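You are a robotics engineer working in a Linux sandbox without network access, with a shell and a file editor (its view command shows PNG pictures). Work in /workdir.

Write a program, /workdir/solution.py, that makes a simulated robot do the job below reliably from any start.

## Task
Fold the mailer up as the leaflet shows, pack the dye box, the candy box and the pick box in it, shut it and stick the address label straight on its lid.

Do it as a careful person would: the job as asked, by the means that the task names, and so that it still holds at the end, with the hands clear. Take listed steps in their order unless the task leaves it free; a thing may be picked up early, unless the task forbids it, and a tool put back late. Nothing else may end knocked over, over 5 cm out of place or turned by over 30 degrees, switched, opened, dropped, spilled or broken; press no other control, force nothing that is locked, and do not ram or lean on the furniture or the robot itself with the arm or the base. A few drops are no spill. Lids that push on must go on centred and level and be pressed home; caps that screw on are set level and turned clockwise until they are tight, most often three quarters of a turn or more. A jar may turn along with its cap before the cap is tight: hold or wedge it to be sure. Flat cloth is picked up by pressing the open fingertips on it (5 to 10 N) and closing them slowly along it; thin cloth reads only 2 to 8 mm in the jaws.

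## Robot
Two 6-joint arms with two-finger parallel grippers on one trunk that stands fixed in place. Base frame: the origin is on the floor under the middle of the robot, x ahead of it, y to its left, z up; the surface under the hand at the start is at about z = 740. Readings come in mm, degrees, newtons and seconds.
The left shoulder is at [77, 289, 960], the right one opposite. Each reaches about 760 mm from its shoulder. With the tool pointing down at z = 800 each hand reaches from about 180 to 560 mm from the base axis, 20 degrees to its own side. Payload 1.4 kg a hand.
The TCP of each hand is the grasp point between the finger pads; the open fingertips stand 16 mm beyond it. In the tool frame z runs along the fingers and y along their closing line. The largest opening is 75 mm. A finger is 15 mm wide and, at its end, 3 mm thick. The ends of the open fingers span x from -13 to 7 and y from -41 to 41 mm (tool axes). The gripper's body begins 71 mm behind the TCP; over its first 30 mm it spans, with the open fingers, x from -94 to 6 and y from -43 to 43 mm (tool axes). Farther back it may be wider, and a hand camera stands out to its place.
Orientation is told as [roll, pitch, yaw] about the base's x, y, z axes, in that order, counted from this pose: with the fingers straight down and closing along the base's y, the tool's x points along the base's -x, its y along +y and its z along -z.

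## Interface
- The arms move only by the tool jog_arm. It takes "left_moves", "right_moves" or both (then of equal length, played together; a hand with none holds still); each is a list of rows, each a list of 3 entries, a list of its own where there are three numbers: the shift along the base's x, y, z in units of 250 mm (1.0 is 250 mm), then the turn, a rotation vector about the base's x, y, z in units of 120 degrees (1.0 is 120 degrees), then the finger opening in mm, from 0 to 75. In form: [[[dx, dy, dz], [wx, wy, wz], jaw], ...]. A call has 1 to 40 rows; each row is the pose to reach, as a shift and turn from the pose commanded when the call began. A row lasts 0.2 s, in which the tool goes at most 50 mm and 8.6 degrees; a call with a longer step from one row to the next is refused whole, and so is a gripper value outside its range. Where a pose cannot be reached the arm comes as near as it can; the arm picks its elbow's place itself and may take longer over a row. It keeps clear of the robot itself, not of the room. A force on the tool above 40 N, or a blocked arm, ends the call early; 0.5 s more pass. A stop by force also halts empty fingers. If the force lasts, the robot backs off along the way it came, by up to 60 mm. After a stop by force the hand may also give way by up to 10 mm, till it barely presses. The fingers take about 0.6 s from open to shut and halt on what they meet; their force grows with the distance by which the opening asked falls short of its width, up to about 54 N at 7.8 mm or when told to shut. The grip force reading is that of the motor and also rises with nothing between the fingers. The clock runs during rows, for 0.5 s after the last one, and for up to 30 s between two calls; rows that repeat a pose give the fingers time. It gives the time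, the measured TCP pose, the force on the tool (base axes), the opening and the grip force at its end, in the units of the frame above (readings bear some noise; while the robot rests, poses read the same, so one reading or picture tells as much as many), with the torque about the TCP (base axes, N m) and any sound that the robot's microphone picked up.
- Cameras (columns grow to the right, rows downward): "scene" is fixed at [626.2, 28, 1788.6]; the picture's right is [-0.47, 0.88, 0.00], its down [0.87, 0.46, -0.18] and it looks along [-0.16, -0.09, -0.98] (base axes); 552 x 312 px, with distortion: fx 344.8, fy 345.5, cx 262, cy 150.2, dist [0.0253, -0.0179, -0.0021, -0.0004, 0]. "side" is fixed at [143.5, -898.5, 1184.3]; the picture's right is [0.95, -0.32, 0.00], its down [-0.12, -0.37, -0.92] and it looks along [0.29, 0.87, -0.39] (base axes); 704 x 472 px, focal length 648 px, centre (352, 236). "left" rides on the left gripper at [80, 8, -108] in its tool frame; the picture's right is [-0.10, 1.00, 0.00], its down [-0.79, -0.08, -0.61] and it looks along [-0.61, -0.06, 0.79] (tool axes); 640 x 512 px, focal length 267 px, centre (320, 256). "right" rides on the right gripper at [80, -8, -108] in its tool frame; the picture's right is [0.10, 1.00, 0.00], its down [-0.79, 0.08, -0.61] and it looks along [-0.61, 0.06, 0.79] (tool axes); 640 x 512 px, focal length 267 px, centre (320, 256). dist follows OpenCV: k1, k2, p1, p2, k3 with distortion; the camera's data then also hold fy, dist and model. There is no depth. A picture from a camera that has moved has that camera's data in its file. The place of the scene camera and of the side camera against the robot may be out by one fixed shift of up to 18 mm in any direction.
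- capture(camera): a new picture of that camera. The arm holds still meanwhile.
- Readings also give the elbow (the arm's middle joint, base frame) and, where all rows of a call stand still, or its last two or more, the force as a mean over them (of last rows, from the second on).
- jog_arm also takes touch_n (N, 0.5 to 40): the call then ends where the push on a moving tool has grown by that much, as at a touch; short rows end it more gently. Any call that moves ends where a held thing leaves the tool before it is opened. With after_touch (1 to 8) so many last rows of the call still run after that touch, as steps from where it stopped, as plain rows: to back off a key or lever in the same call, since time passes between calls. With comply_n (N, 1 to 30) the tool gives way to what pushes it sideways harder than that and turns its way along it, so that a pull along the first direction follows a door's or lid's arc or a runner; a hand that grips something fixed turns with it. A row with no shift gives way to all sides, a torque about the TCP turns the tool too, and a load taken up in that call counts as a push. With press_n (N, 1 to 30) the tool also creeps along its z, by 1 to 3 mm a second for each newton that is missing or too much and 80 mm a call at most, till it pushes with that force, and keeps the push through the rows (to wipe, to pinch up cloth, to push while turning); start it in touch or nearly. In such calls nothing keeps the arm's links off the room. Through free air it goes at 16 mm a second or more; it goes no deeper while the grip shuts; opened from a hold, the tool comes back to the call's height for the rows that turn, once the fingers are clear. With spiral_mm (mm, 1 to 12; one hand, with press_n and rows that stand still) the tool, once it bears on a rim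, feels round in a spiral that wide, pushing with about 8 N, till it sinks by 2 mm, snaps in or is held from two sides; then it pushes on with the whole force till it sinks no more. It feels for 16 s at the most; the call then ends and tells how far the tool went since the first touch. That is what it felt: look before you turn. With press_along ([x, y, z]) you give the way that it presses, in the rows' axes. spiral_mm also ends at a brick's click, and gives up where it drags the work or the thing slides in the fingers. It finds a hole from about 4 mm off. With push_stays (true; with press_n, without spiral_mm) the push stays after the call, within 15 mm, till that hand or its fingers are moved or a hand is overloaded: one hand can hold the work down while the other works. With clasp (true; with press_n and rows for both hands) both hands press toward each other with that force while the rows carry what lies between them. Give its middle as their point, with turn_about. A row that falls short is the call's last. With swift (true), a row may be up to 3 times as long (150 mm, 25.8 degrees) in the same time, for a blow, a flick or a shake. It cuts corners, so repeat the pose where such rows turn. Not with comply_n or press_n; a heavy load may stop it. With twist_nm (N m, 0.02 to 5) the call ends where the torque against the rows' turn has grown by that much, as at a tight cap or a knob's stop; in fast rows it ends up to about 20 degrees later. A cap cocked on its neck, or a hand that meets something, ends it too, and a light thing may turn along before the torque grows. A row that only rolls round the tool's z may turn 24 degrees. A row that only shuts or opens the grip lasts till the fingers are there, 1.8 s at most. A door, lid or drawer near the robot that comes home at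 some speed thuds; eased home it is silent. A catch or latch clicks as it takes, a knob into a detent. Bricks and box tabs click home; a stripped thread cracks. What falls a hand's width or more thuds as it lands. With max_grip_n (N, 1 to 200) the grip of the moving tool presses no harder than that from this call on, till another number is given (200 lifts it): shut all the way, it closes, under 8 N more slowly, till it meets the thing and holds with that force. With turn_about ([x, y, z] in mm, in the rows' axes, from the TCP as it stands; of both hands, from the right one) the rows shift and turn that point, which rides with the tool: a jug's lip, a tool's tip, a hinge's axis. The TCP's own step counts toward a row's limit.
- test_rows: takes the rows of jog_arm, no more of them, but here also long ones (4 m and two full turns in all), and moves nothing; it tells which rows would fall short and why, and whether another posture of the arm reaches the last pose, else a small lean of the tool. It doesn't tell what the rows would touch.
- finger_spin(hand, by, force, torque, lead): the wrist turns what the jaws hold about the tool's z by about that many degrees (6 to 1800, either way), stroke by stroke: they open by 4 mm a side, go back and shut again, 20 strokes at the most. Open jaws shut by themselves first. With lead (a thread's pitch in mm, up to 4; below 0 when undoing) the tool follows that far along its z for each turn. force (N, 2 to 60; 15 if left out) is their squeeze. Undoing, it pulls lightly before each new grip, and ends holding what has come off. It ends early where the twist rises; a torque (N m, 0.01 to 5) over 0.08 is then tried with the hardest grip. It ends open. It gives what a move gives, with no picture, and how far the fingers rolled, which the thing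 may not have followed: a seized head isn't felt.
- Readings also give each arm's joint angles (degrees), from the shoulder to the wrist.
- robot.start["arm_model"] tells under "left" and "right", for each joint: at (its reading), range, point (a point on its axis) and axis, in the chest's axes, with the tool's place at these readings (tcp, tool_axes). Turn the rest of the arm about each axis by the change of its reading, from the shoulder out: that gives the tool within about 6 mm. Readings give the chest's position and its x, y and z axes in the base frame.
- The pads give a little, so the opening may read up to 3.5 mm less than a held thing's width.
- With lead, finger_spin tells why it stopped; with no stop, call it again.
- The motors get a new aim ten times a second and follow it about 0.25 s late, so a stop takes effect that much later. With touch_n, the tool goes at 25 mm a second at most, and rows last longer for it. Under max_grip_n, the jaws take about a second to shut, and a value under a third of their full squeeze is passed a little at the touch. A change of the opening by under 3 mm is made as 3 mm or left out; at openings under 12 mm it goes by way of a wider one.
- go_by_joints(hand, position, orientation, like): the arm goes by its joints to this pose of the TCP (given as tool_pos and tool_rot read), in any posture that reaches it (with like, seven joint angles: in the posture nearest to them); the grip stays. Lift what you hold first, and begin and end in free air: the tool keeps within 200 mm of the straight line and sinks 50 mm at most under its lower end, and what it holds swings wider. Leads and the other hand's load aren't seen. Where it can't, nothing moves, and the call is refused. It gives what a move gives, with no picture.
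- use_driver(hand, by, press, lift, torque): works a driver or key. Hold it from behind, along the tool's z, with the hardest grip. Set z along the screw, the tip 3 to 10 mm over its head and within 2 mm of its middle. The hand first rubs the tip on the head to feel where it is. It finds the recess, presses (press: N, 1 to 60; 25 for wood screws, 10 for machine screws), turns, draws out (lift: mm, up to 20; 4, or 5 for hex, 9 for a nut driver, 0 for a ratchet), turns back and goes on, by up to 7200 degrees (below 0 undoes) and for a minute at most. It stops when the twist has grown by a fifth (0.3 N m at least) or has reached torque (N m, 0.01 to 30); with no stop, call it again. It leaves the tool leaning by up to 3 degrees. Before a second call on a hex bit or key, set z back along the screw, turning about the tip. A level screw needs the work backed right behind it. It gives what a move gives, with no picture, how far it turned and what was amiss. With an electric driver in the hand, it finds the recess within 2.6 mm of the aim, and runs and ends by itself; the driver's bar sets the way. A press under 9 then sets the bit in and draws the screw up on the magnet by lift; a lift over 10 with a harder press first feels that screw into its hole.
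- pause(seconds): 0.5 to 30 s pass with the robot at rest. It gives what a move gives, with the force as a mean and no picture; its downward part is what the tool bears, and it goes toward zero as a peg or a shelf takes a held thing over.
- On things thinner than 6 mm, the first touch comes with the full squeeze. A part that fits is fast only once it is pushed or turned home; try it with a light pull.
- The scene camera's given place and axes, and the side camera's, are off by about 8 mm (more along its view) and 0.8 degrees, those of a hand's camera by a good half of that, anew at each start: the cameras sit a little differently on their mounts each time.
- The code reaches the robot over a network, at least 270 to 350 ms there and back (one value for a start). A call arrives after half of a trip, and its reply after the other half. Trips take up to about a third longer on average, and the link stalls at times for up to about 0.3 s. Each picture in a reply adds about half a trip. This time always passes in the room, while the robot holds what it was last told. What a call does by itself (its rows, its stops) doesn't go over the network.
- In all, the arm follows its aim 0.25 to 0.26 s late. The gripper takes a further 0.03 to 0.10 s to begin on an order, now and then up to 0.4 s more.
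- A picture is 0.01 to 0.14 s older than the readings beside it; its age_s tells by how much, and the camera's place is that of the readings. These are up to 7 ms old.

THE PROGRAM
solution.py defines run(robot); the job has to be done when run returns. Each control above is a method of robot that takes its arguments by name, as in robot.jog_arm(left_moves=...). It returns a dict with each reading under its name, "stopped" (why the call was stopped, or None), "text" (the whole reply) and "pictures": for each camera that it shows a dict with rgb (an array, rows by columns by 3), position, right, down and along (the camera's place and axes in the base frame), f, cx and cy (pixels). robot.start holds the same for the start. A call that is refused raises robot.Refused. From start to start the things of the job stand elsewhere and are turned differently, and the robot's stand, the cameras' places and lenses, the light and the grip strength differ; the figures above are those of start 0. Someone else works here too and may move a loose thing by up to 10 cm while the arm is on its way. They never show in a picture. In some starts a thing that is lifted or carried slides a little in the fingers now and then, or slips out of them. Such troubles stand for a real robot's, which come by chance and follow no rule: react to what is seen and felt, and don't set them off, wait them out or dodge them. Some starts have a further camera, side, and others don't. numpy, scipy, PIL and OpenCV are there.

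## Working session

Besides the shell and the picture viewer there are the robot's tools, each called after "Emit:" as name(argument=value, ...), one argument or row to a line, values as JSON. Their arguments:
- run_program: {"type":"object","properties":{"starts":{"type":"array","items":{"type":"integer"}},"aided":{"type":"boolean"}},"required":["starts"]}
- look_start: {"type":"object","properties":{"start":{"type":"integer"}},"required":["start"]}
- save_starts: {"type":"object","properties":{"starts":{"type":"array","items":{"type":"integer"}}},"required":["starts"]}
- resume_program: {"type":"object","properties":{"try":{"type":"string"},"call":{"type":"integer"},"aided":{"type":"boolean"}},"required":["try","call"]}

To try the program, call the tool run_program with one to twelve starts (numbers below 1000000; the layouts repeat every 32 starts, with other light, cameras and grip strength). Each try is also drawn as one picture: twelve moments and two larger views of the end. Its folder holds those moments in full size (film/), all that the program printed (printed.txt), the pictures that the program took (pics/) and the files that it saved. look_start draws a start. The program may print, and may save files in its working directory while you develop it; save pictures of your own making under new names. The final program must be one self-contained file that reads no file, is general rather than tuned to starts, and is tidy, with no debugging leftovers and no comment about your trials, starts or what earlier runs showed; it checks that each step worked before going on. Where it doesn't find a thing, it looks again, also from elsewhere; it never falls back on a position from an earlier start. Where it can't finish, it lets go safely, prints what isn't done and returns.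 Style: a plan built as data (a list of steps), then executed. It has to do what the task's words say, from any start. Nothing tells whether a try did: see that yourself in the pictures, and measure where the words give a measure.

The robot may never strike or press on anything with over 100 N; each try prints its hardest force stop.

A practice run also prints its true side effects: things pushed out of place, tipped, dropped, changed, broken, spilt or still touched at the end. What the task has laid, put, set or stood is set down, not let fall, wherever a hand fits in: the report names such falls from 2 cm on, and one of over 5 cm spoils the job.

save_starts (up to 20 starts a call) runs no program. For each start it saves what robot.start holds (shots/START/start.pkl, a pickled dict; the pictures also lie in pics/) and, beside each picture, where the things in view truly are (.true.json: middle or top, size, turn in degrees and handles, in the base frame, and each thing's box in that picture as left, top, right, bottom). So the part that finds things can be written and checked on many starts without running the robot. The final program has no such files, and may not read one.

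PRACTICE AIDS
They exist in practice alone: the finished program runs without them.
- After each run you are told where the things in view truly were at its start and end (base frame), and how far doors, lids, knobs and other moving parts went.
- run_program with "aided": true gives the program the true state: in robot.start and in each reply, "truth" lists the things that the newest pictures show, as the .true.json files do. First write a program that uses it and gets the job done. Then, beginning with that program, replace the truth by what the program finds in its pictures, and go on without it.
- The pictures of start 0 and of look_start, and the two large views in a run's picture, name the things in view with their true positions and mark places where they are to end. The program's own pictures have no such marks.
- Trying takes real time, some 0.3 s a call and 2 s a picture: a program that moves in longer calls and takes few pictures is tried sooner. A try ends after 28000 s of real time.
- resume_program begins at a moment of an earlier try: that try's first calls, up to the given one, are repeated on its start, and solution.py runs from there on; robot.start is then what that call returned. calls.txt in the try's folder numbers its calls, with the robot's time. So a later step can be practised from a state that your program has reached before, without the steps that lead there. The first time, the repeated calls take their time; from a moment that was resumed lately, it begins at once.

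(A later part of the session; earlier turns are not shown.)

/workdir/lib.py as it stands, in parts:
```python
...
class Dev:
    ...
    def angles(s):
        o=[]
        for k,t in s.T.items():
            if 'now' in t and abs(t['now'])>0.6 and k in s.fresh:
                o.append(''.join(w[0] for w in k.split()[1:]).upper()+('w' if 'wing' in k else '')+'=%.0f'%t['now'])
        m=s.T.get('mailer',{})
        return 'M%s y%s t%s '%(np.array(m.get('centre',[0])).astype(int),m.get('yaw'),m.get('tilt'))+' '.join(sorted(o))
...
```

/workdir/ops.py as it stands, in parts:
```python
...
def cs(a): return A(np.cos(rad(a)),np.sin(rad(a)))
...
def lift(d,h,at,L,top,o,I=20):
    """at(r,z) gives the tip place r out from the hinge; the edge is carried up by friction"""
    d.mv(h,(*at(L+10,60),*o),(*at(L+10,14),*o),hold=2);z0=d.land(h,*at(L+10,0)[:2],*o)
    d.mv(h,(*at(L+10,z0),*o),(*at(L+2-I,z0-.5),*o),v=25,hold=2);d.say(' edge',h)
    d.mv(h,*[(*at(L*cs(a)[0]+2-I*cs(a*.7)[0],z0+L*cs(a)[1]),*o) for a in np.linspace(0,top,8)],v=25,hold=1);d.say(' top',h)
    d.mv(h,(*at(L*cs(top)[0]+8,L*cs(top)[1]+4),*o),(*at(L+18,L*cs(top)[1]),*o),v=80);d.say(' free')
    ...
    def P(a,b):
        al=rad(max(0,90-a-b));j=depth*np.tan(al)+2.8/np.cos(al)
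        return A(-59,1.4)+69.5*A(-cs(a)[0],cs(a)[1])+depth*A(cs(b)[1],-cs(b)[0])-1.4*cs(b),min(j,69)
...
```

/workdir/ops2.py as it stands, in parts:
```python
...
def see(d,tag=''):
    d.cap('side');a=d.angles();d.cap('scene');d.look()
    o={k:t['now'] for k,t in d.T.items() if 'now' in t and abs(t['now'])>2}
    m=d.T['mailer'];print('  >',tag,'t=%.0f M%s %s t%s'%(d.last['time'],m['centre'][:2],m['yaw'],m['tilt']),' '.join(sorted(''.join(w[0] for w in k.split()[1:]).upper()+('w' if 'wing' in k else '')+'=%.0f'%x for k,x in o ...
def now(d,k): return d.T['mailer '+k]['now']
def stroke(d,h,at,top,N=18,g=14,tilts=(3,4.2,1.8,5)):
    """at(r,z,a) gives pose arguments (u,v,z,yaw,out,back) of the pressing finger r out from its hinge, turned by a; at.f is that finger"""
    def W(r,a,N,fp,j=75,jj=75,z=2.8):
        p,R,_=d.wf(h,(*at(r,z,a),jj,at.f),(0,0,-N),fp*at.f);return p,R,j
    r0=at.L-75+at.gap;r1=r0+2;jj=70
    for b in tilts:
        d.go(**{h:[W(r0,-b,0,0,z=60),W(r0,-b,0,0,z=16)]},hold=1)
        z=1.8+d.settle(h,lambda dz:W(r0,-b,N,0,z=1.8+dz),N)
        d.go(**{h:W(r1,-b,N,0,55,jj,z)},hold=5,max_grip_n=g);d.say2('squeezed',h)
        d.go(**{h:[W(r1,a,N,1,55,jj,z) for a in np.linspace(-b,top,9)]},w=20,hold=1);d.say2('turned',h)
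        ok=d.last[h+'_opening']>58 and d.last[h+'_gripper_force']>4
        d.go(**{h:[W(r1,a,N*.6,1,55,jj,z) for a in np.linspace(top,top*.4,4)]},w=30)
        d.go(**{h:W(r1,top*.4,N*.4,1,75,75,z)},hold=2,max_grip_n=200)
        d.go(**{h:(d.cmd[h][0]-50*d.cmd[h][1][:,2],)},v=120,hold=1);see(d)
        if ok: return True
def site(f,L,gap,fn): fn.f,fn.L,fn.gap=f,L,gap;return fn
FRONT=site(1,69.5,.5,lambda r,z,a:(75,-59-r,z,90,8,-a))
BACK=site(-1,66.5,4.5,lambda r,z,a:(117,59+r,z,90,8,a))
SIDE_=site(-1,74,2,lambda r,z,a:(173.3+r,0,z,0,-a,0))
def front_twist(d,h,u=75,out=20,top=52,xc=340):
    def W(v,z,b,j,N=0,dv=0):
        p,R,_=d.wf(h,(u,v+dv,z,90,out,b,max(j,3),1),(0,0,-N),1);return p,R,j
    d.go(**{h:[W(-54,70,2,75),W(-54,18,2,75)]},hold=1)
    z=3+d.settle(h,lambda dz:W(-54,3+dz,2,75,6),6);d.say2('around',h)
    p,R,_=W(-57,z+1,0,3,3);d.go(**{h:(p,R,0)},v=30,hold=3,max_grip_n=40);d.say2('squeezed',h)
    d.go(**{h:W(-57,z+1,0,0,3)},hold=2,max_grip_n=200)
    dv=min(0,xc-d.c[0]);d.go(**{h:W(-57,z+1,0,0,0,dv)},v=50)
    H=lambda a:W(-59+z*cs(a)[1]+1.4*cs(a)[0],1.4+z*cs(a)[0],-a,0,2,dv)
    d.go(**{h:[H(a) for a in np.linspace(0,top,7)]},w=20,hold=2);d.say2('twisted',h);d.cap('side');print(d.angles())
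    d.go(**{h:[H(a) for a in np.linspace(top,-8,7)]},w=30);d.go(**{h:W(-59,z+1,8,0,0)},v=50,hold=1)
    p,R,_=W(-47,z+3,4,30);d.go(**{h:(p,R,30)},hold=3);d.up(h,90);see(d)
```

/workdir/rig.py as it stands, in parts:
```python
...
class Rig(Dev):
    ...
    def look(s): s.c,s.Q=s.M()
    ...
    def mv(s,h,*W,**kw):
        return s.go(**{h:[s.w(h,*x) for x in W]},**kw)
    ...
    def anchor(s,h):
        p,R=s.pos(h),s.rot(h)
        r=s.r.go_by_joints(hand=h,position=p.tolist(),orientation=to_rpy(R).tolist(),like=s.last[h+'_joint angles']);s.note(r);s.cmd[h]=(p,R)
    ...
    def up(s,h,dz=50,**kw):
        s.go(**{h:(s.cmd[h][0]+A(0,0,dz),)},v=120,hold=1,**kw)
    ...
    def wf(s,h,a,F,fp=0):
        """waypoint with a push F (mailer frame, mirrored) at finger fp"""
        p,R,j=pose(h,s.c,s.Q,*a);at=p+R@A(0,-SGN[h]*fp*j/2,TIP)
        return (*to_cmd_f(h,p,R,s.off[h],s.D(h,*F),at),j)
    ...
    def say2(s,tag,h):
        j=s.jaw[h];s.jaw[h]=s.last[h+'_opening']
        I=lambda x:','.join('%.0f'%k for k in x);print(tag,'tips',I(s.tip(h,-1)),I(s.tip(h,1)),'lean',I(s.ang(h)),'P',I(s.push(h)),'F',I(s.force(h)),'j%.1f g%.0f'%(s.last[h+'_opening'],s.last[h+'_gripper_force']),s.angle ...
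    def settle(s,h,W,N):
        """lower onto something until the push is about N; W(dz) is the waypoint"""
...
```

View /workdir/v/m.png

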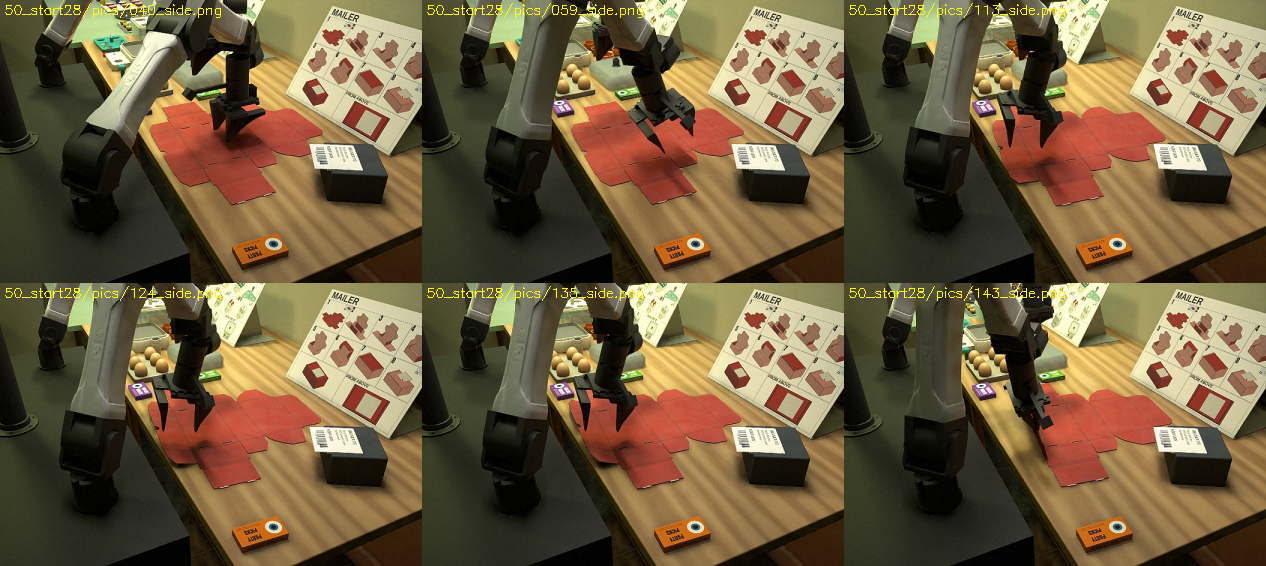

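```bash
cd /workdir; python - <<'E'
s=open('ops2.py').read();a=s.index('def front_twist')
s=s[:a]+'''def front_twist(d,h,u=75,out=20,top=50,xc=340):
    def W(v,z,b,j,N=0,dv=0,jc=None):
        p,R,_=d.wf(h,(u,v+dv,z,90,out,b,max(j,3),1),(0,0,-N),1);return p,R,j if jc is None else jc
    d.go(**{h:[W(-54,70,2,75),W(-54,18,2,75)]},hold=1)
    z=3+d.settle(h,lambda dz:W(-54,3+dz,2,75,4),4);d.say2('around',h)
    d.go(**{h:W(-59,z+1,2,62,4,jc=0)},v=30,hold=4,max_grip_n=12);d.say2('touch',h)
    d.go(**{h:[W(-61,z+6,1,45,4,jc=0),W(-63,z+14,0,25,4,jc=0),W(-59,z+16,0,3,2,jc=0)]},v=12,hold=2,max_grip_n=28);d.say2('forked',h)
    d.go(**{h:W(-58,z+5,0,0,2)},v=15,hold=1,max_grip_n=12);d.say2('seated',h)
    d.go(**{h:W(-58,z+7,0,0,0)},hold=2,max_grip_n=200)
    dv=min(0,xc-d.c[0]);d.go(**{h:W(-58,z+7,0,0,0,dv)},v=50);r=z+4
    H=lambda a:W(-59+r*cs(a)[1]+1.4*cs(a)[0],3+r*cs(a)[0],-a,0,0,dv)
    d.go(**{h:[H(a) for a in np.linspace(0,top,7)]},w=20,hold=2);d.say2('twisted',h);d.cap('side');print(d.angles())
    d.go(**{h:[H(a) for a in np.linspace(top,-8,7)]},w=30);d.go(**{h:W(-60,z+7,8,0,0)},v=50,hold=1)
    d.go(**{h:W(-47,z+8,4,30)},hold=3);d.up(h,90);see(d)
def hold(d,h,u=62,v=-10,N=18,o=(0,0,0,70)):
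    W=lambda z,N:d.wf(h,(u,v,z,*o,0),(0,0,-N),0)
    d.go(**{h:[W(110,0),W(16,0)]},hold=1);d.settle(h,lambda dz:W(2+dz,N),N);d.cap('side');d.look()
def sweep(d,h,W,v=40,hold=3): d.mv(h,*W,v=v,hold=hold)
def back_ear(d,h):
    from ops import lift
    at=lambda r,z:(100+r,88,z);b=8
    d.mv(h,(165,88,110,0,0,b));lift(d,h,at,53.5,52,(0,0,b));d.cap('side');d.look()
    r=40;P=lambda a,r,out:(100+r*cs(a)[0],88,1.4+r*cs(a)[1],0,out,b+4)
    d.mv(h,(175,88,30,0,28,b),(168,88,5,0,28,b),hold=1)
    d.mv(h,*[P(a,r,28-a/10) for a in np.arange(10,151,14)],v=40,hold=3);d.say2('over',h)
    d.mv(h,P(110,48,15),P(75,60,15),P(70,110,5),v=80);see(d)
E'''[:-1]
s=s.replace("(0,0,-N),fp*at.f)","np.array(at.push)*N*.25*(fp>0)+A(0,0,-N),fp*at.f)").replace("def site(f,L,gap,fn): fn.f,fn.L,fn.gap=f,L,gap;return fn","def site(f,L,gap,push,fn): fn.f,fn.L,fn.gap,fn.push=f,L,gap,push;return fn")
s=s.replace("site(1,69.5,.5,","site(1,69.5,.5,(0,1,0),").replace("site(-1,66.5,4.5,","site(-1,66.5,4.5,(0,-1,0),").replace("site(-1,74,2,","site(-1,74,2,(-1,0,0),").replace("N=18,g=14","N=20,g=11")
open('ops2.py','w').write(s)
E
cat > solution.py <<'E'
import sys; sys.path.insert(0,'/workdir')
from ops2 import *
def run(robot):
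    d=Rig(robot);see(d);d.anchor('right');d.anchor('left')
    d.mv('right',(165,60,130));hold(d,'left',55,20);back_ear(d,'right')
    d.mv('left',(60,20,100),(165,60,130));hold(d,'right',55,20);back_ear(d,'left')
    d.mv('left',(230,0,150));h='right';d.mv(h,(55,20,100),(75,-60,130,90));see(d)
    for k in range(2): stroke(d,h,FRONT,33)
    front_twist(d,h)
E
```

```text
(no output)
```

Emit:
resume_program(
  try="036_start28",
  call=28,
  aided=true,
)

```text
start 28: the program ran to its end; ended at 200 s after 81 calls; force stops 3, the hardest at 67 N; side effects: none; picture: runs/051_start28/film.png
truly, at the start (base frame, mm): mailer middle [398.0, -48.0, 741.0], turned -91.0 degrees; dye box middle [297.0, 176.0, 748.0], turned -103.0 degrees; mailer inside top [402.0, -48.0, 743.0], turned -91.0 degrees; candy box middle [419.0, 259.0, 748.0], turned -114.0 degrees; pick box middle [312.0, -389.0, 748.0], turned 175.0 degrees; address label middle [557.0, -285.0, 815.0], turned -121.0 degrees; mailer left front ear middle [308.0, 79.0, 741.0], turned to -0.0 degrees (shut 90.0, open 0.0); mailer right front ear middle [303.0, -173.0, 741.0], turned to -0.0 degrees (shut 90.0, open 0.0); mailer right outer wall middle [396.0, -187.0, 741.0], turned to -0.0 degrees (shut 90.0, open 0.0); mailer right wall top middle [395.0, -225.0, 741.0], turned to 0.0 degrees (shut 90.0, open 0.0); mailer left wall top middle [401.0, 128.0, 741.0], turned to 0.0 degrees (shut 90.0, open 0.0); mailer left outer wall middle [400.0, 90.0, 741.0], turned to -0.0 degrees (shut 90.0, open 0.0); mailer right inner wall middle [395.0, -263.0, 741.0], turned to 0.0 degrees (shut 90.0, open 0.0); mailer left inner wall middle [402.0, 166.0, 741.0], turned to 0.0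 degrees (shut 90.0, open 0.0); mailer right back ear middle [489.0, -176.0, 741.0], turned to 0.0 degrees (shut 90.0, open 0.0); mailer front wall middle [304.0, -47.0, 741.0], turned to 0.0 degrees (shut 90.0, open 0.0)
truly, at the end (base frame, mm): mailer middle [438.0, 4.0, 742.0], turned -88.0 degrees; dye box middle [284.0, 262.0, 748.0], turned -90.0 degrees; mailer inside top [442.0, 4.0, 743.0], turned -88.0 degrees; candy box middle [531.0, 273.0, 748.0], turned 6.0 degrees; pick box middle [312.0, -389.0, 748.0], turned 175.0 degrees; address label middle [557.0, -285.0, 815.0], turned -121.0 degrees; mailer right front ear middle [353.0, -125.0, 753.0], turned to 0.1 degrees (shut 90.0, open 0.0); mailer front wall middle [347.0, 1.0, 754.0], turned to 20.4 degrees (shut 90.0, open 0.0); mailer right outer wall middle [444.0, -134.0, 742.0], turned to 0.1 degrees (shut 90.0, open 0.0); mailer left inner wall middle [430.0, 219.0, 742.0], turned to -0.0 degrees (shut 90.0, open 0.0); mailer left wall top middle [432.0, 181.0, 742.0], turned to -0.0 degrees (shut 90.0, open 0.0); mailer right wall top middle [445.0, -172.0, 742.0], turned to -0.1 degrees (shut 90.0, open 0.0); mailer left outer wall middle [433.0, 143.0, 742.0], turned to -0.0 degrees (shut 90.0, open 0.0); mailer left front ear middle [343.0, 127.0, 753.0], turned to -0.0 degrees (shut 90.0, open 0.0); fresh egg middle [390.0, 356.0, 772.0], turned -90.0 degrees; mailer right inner wall middle [447.0, -210.0, 742.0], turned to -0.1 degrees (shut 90.0, open 0.0)
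truly, parts that move: mailer left front ear turns from 90 (shut) to 0 (open) degrees: -0 at the start, -0 to -0 on the way, -0 at the end; mailer right front ear turns from 90 (shut) to 0 (open) degrees: -0 at the start, -0 to 0.1 on the way, 0.1 at the end; mailer right outer wall turns from 90 (shut) to 0 (open) degrees: -0 at the start, -0 to 0.7 on the way, 0.1 at the end; mailer right wall top turns from 90 (shut) to 0 (open) degrees: 0 at the start, -0.1 to 0 on the way, -0.1 at the end; mailer left wall top turns from 90 (shut) to 0 (open) degrees: 0 at the start, 0 to 0 on the way, -0 at the end; mailer left outer wall turns from 90 (shut) to 0 (open) degrees: -0 at the start, -0 to 0.2 on the way, -0 at the end; mailer right inner wall turns from 90 (shut) to 0 (open) degrees: 0 at the start, -0.1 to 0 on the way, -0.1 at the end; mailer left inner wall turns from 90 (shut) to 0 (open) degrees: 0 at the start, 0 to 0 on the way, -0 at the end
  >  t=55 M[392.0, -4.0] -92.0 t0 
 edge t=76 tip [154  87  -1] F [-3 -7  3] j0.0 M[392  -4 741] y-92.0 t0 
 top t=80 tip [122  89  37] F [-1 -2 -2] j0.0 M[392  -4 741] y-92.0 t0 RBE=10
 free t=82 M[392  -4 741] y-92.0 t0 RBE=10
over tips 65,88,25 65,88,25 lean 14,12 P 0,-0,-3 F -4,-2,2 j0.0 g38 M[392  -4 741] y-92.0 t0 RBE=8
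  >  t=93 M[392.0, -4.0] -92.0 t0 RBE=8
 edge t=113 tip [153  87   0] F [-5  9  1] j0.0 M[392  -3 741] y-92.0 t0 RBE=8
 top t=117 tip [122  89  38] F [ 1  0 -3] j0.0 M[392  -3 741] y-92.0 t0 LBE=4 RBE=8
 free t=118 M[392  -3 741] y-92.0 t0 LBE=4 RBE=8
over tips 64,89,25 64,89,25 lean 14,13 P 0,-1,-2 F -3,1,0 j0.0 g37 M[392  -3 741] y-92.0 t0 LBE=4 RBE=8
  >  t=130 M[392.0, -3.0] -92.0 t0 LBE=4 RBE=8
  >  t=136 M[392.0, -3.0] -92.0 t0 LBE=4 RBE=8
squeezed tips 81,-131,0 81,-64,2 lean 7,2 P -3,2,-21 F -2,2,19 j67.0 g12 M[391  -3 742] y-93.0 t0 RBE=8
turned tips 87,-111,37 85,-54,2 lean 6,-32 P -3,4,-15 F -6,-0,11 j66.7 g9 M[398  -4 742] y-92.0 t0 FW=34 RBE=8
  >  t=157 M[397.0, -3.0] -91.0 t0 FW=10 LBE=4 RBE=8
squeezed tips 80,-131,-0 80,-64,2 lean 7,2 P -2,2,-21 F -5,-1,22 j67.6 g9 M[395  -3 742] y-91.0 t0 FW=10 RBE=8
turned tips 86,-111,36 84,-55,2 lean 6,-32 P -3,4,-15 F -5,-0,11 j65.0 g11 M[402  -4 742] y-91.0 t0 FW=45 RBE=8
  >  t=173 M[399.0, -3.0] -89.0 t0 FW=19 LBE=4 RBE=8
around tips 79,-131,5 80,-57,7 lean 19,2 P -2,1,-6 F 0,-1,3 j74.8 g0 M[399  -3 742] y-89.0 t0 FW=19 RBE=8
touch tips 77,-120,7 77,-64,9 lean 19,2 P -2,1,-7 F -2,-2,7 j55.7 g10 M[404  -2 741] y-89.0 t0 FW=20 RBE=8
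forked tips 75,-79,27 75,-52,27 lean 20,-1 P -3,3,-12 F -7,-2,10 j26.7 g25 M[434   1 741] y-90.0 t0 FW=40
seated tips 76,-82,22 76,-55,21 lean 20,-2 P -8,8,-32 F -8,-2,30 j27.3 g12 M[434   1 741] y-90.0 t0 FW=38
   ! stopped in row 7 (right hand): the force on the tool passed its limit at 46 N (the reading []
twisted tips 69,-81,35 68,-63,35 lean 20,0 P 0,0,0 F -4,-4,24 j17.7 g42 M[427   5 741] y-90.0 t0 FW=48
M[427   5 741] y-90.0 t0 FW=48
   ! stopped in row 4 (right hand): the force on the tool passed its limit at 50 N (the reading []
   ! stopped in row 4 (right hand): the force on the tool passed its limit at 67 N (the reading []
  >  t=199 M[438.0, 4.0] -88.0 t0 FW=20 LBE=4 RBE=8
```

```bash
cd /workdir; head -24 $(ls -d runs/* | tail -1)/printed.txt
```

```text
  >  t=55 M[392.0, -4.0] -92.0 t0 
 edge t=76 tip [154  87  -1] F [-3 -7  3] j0.0 M[392  -4 741] y-92.0 t0 
 top t=80 tip [122  89  37] F [-1 -2 -2] j0.0 M[392  -4 741] y-92.0 t0 RBE=10
 free t=82 M[392  -4 741] y-92.0 t0 RBE=10
over tips 65,88,25 65,88,25 lean 14,12 P 0,-0,-3 F -4,-2,2 j0.0 g38 M[392  -4 741] y-92.0 t0 RBE=8
  >  t=93 M[392.0, -4.0] -92.0 t0 RBE=8
 edge t=113 tip [153  87   0] F [-5  9  1] j0.0 M[392  -3 741] y-92.0 t0 RBE=8
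 top t=117 tip [122  89  38] F [ 1  0 -3] j0.0 M[392  -3 741] y-92.0 t0 LBE=4 RBE=8
 free t=118 M[392  -3 741] y-92.0 t0 LBE=4 RBE=8
over tips 64,89,25 64,89,25 lean 14,13 P 0,-1,-2 F -3,1,0 j0.0 g37 M[392  -3 741] y-92.0 t0 LBE=4 RBE=8
  >  t=130 M[392.0, -3.0] -92.0 t0 LBE=4 RBE=8
  >  t=136 M[392.0, -3.0] -92.0 t0 LBE=4 RBE=8
squeezed tips 81,-131,0 81,-64,2 lean 7,2 P -3,2,-21 F -2,2,19 j67.0 g12 M[391  -3 742] y-93.0 t0 RBE=8
turned tips 87,-111,37 85,-54,2 lean 6,-32 P -3,4,-15 F -6,-0,11 j66.7 g9 M[398  -4 742] y-92.0 t0 FW=34 RBE=8
  >  t=157 M[397.0, -3.0] -91.0 t0 FW=10 LBE=4 RBE=8
squeezed tips 80,-131,-0 80,-64,2 lean 7,2 P -2,2,-21 F -5,-1,22 j67.6 g9 M[395  -3 742] y-91.0 t0 FW=10 RBE=8
turned tips 86,-111,36 84,-55,2 lean 6,-32 P -3,4,-15 F -5,-0,11 j65.0 g11 M[402  -4 742] y-91.0 t0 FW=45 RBE=8
  >  t=173 M[399.0, -3.0] -89.0 t0 FW=19 LBE=4 RBE=8
around tips 79,-131,5 80,-57,7 lean 19,2 P -2,1,-6 F 0,-1,3 j74.8 g0 M[399  -3 742] y-89.0 t0 FW=19 RBE=8
touch tips 77,-120,7 77,-64,9 lean 19,2 P -2,1,-7 F -2,-2,7 j55.7 g10 M[404  -2 741] y-89.0 t0 FW=20 RBE=8
forked tips 75,-79,27 75,-52,27 lean 20,-1 P -3,3,-12 F -7,-2,10 j26.7 g25 M[434   1 741] y-90.0 t0 FW=40
seated tips 76,-82,22 76,-55,21 lean 20,-2 P -8,8,-32 F -8,-2,30 j27.3 g12 M[434   1 741] y-90.0 t0 FW=38
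   ! stopped in row 7 (right hand): the force on the tool passed its limit at 46 N (the reading []
twisted tips 69,-81,35 68,-63,35 lean 20,0 P 0,0,0 F -4,-4,24 j17.7 g42 M[427   5 741] y-90.0 t0 FW=48
```

```bash
cd /workdir; ls; wc -l *.py; cat lib.py kin.py
```

```text
__pycache__
calfit.py
chk.py
comp.py
geo.py
kin.py
lib.py
montage.py
ops.py
ops2.py
pics
probe_an.py
rect.py
rig.py
runs
shots
solution.py
start0
survey.py
tops.py
v
vis.py
   26 calfit.py
   13 chk.py
   28 comp.py
   61 geo.py
   58 kin.py
   82 lib.py
   14 montage.py
   80 ops.py
   52 ops2.py
   13 probe_an.py
   21 rect.py
   59 rig.py
    9 solution.py
   12 survey.py
   23 tops.py
  105 vis.py
  656 total
"""development helpers (not part of the final program)"""
import numpy as np, time, os, pickle, json, re
from scipy.spatial.transform import Rotation as Rot
np.set_printoptions(precision=1,suppress=True,linewidth=200)
R0=np.diag([-1.,1,-1])
def rpy(r): return Rot.from_euler('xyz',r,degrees=True).as_matrix()@R0
def to_rpy(R): return Rot.from_matrix(R@R0).as_euler('xyz',degrees=True)
def rv(v): return Rot.from_rotvec(np.asarray(v,float),degrees=True).as_matrix()
def logR(R): return Rot.from_matrix(R).as_rotvec(degrees=True)
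def Rz(a): return rv([0,0,a])
def A(*a): return np.array(a,float)
HANDS=('left','right')
class Dev:
    def __init__(s,robot):
        s.r=robot; s.last=robot.start; s.T={}; s.log=[]; s.moves=[]
        s.cmd={}; s.jaw={h:s.last[h+'_opening'] for h in HANDS}
        for h in HANDS: s.jaw[h]=min(75,s.jaw[h]); s.sync(h)
        s.note(s.last)
    def pos(s,h): return np.array(s.last[h+'_tool_pos'])
    def rot(s,h): return rpy(s.last[h+'_tool_rot'])
    def force(s,h): return np.array(s.last[h+'_contact_force'])
    def sync(s,h): s.cmd[h]=(s.pos(h),s.rot(h))
    def resync(s,h): s.cmd[h]=(s.pos(h),s.cmd[h][1])
    def note(s,r):
        if 'left_tool_pos' in r: s.last=r
        s.fresh=set()
        for t in r.get('truth',[]) or []: s.T[t['name']]=t; s.fresh.add(t['name'])
    def cap(s,c):
        r=s.r.capture(camera=c); s.note(r)
        p=dict(r['pictures'][c]); s.log.append(dict(cam=c,pic=p,read={k:v for k,v in s.last.items() if k not in('pictures','truth','text')},truth=r.get('truth')))
        return p
    def save(s): pickle.dump(s.log,open('log.pkl','wb')); pickle.dump(s.moves,open('moves.pkl','wb'))
    def M(s):
        m=s.T['mailer']; return np.array(m['centre']),Rz(m['yaw'])
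    def angles(s):
        o=[]
        for k,t in s.T.items():
            if 'now' in t and abs(t['now'])>0.6 and k in s.fresh:
                o.append(''.join(w[0] for w in k.split()[1:]).upper()+('w' if 'wing' in k else '')+'=%.0f'%t['now'])
        m=s.T.get('mailer',{})
        return 'M%s y%s t%s '%(np.array(m.get('centre',[0])).astype(int),m.get('yaw'),m.get('tilt'))+' '.join(sorted(o))
    def go(s,left=None,right=None,v=200,w=40,hold=0,tag=None,**kw):
        """each hand: list of (p,R,jaw) waypoints (None keeps); both lists are played together"""
        W={h:x for h,x in(('left',left),('right',right)) if x is not None}
        W={h:(x if isinstance(x,list) else [x]) for h,x in W.items()}
        n=max(len(x) for x in W.values()); rows={h:[] for h in W}
        cur={h:(*s.cmd[h],s.jaw[h]) for h in W}
        for i in range(n):
            nx={}
            for h,x in W.items():
                q=tuple(x[min(i,len(x)-1)])+(None,None)
                nx[h]=(cur[h][0] if q[0] is None else np.asarray(q[0],float),cur[h][1] if q[1] is None else q[1],cur[h][2] if q[2] is None else q[2])
            k=int(np.ceil(max(max(np.linalg.norm(nx[h][0]-cur[h][0])/(v*.2),np.linalg.norm(logR(nx[h][1]@cur[h][1].T))/(w*.2),1e-6) for h in W)))
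            for h in W:
                d=logR(nx[h][1]@cur[h][1].T)
                for j in range(1,k+1): rows[h].append((cur[h][0]+(nx[h][0]-cur[h][0])*j/k,rv(d*j/k)@cur[h][1],nx[h][2]))
            cur=nx
        for h in W: rows[h]+=[rows[h][-1]]*hold
        N=len(next(iter(rows.values())))
        for a in range(0,N,40):
            mv={h+'_moves':[[((p-s.cmd[h][0])/250).tolist(),(logR(R@s.cmd[h][1].T)/120).tolist(),float(j)] for p,R,j in rows[h][a:a+40]] for h in W}
            r=s.r.jog_arm(**mv,**kw); s.note(r)
            odd=[k+': '+str(r[k]) for k in r if not k.startswith(('left_','right_','chest','left joints','right joints','stops so')) and k not in('stopped','text','time','truth','pictures')]
            for h in W:
                part=rows[h][a:a+40];p,R,j=part[-1]; was=s.cmd[h]
                if r['stopped'] or any('reach' in o for o in odd):
                    m=re.search(r'row (\d+)',str(r['stopped'] or odd));k=min(int(m.group(1)) if m else len(part),len(part))-1
                    p0,Ra=(part[k-1][:2] if k else was);p1,Rb,j=part[k];dd=p1-p0;L=np.linalg.norm(dd)
                    if L>.5:
                        f=(s.pos(h)-p0)@dd/L**2; p=p0+f*dd;R=rv(np.clip(f,0,1)*logR(Rb@Ra.T))@Ra
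                    else: p,R=p1,Rb
                    if 'touch_n' not in kw: p=s.pos(h)
                if 'press_n' in kw:
                    al=np.array(kw.get('press_along',R[:,2]),float);al/=np.linalg.norm(al);p=p+al*(al@(s.pos(h)-p)+(.5 if abs(al[2])>.8 else 2)*max(0,-al@s.force(h)))
                s.cmd[h]=(p,R); s.jaw[h]=j
                if 'now the measured' in str(r['stopped']): s.sync(h)
            s.moves.append(dict(cmd=dict(s.cmd),kw=kw,hands=list(W),read={k:v for k,v in r.items() if k not in('pictures','truth','text')}))
            if (r['stopped'] or odd) and not ('touch_n' in kw and 'changed by' in str(r['stopped'])): print('   !',str(r['stopped'])[:90],[o[:160] for o in odd if o[:9]!='stopped i'])
            if r['stopped']: break
        if tag is not None:
            print(tag,'t=%.0f'%r['time'],*['%s p%s e%s F%s'%(h[0],*[x.round().astype(int) for x in(s.pos(h),s.pos(h)-s.cmd[h][0],s.force(h))]) for h in W],'|',s.angles())
        return r
from lib import *
SIDE={'left':1,'right':-1}
LIM=np.array([[-148,173],[-88,118],[2,175],[-88,88],[2,178],[-118,118]],float)
def chain(h):
    s=SIDE[h]
    P=np.array([[60,300*s,960],[80,300*s,960],[80,300*s,1224],[20,300*s,1469],[20,300*s,1543],[20,300*s,1543]],float)
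    Ax=np.array([[0,0,-s],[0,1,0],[0,1,0],[0,1,0],[-s,0,0],[0,1,0]],float)
    return P,Ax,A(64,133.7*s,1543),np.array([[1,0,0],[0,0,-s],[0,s,0]],float)
def fk(h,q,full=False):
    P,Ax,p,R=chain(h); Q=np.eye(3);t=np.zeros(3);pts=[];ax=[]
    for i in range(6):
        pts.append(Q@P[i]+t);ax.append(Q@Ax[i])
        r=rv(Ax[i]*q[i]); t=t+Q@(P[i]-r@P[i]);Q=Q@r
    return (Q@p+t,Q@R,np.array(pts),np.array(ax)) if full else (Q@p+t,Q@R)
def ik(h,p,R):
    s=SIDE[h];W=p-166.3*R[:,2]-44*R[:,0]-A(60,300*s,960)
    az=np.arctan2(W[1],W[0]);e=A(np.cos(az),np.sin(az),0);n=A(-e[1],e[0],0)
    z=R[:,2];q5=np.degrees(np.arccos(np.clip(-s*z@n,-1,1)))
    pitch=np.arctan2(z@e,z[2])%(2*np.pi)
    r=W@e-20-74*np.sin(pitch);u=W[2]-74*np.cos(pitch);D=np.hypot(r,u);L1,L2=264,np.hypot(60,245)
    c=(D*D-L1*L1-L2*L2)/(2*L1*L2)
    if abs(c)>1: return None
    b=np.arccos(c);q2=np.arctan2(r,u)-np.arctan2(L2*np.sin(b),L1+L2*np.cos(b));q3=b+np.arctan2(60,245)
    x0=e*np.cos(pitch)-A(0,0,np.sin(pitch))
    q6=-s*np.degrees(np.arctan2(np.cross(x0,R[:,0])@z,x0@R[:,0]))
    return A(-s*np.degrees(az),np.degrees(q2),np.degrees(q3),np.degrees(pitch-q2-q3),q5,q6)
def margin(h,p,R):
    q=ik(h,np.asarray(p,float),R)
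    if q is None: return -99
    return min((q-LIM[:,0]).min(),(LIM[:,1]-q).min(),q[2]-22)
def joints(r,h): return np.delete(np.array(r[h+'_joint angles']),2)
if __name__=='__main__':
    for s in (0,7,13):
        d=pickle.load(open(f'shots/{s}/start.pkl','rb'))
        for h in HANDS:
            q=joints(d,h);p,R=fk(h,q);print(p-d[h+'_tool_pos'],to_rpy(R)-d[h+'_tool_rot'],ik(h,p,R)-q)
    for pitch in (30,15,0,-15,-30,-45,-60,-75,-90):
        for z in (756,830,900):
            ok=[r for r in range(0,900,10) if margin('right',A(60+r,-300,z),rpy([0,pitch,0]))>2]
            print(pitch,z,(ok[0],ok[-1]) if ok else None,end=' | ')
        print()
KP=A(320,320,320,36,15,12)
OFF28={'left':A(-0.15,1.14,-1.06,0.82,0.91,0.31),'right':A(-0.41,1.,-0.91,1.01,0.31,0.78)}
def to_cmd(h,p,R,off):
    q=ik(h,p,R)
    if q is None: print('unreachable',h,p);return p,R
    return fk(h,q-off)
def to_true(h,p,R,off): return fk(h,ik(h,p,R)+off)
def to_cmd_f(h,p,R,off,F,at):
    """command that brings the tool to p,R while it pushes with F (N) at the point at"""
    q=ik(h,p,R)
    if q is None: print('unreachable',h,p);return p,R
    _,_,P,Ax=fk(h,q,True);tau=(np.cross((at-P)/1000,F)*Ax).sum(1)
    return fk(h,q-off+np.degrees(tau/KP))
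def est_force(h,pc,Rc,p,R,at):
    """force that the tool exerts at a point, from how far the joints trail the command"""
    q=ik(h,p,R);tau=np.radians(ik(h,pc,Rc)-q)*KP;_,_,P,Ax=fk(h,q,True);J=np.cross(Ax,(at-P)/1000);w=1/A(1,1,1,.15,.1,.1)
    return np.linalg.lstsq(J*w[:,None],tau*w,rcond=None)[0]
```

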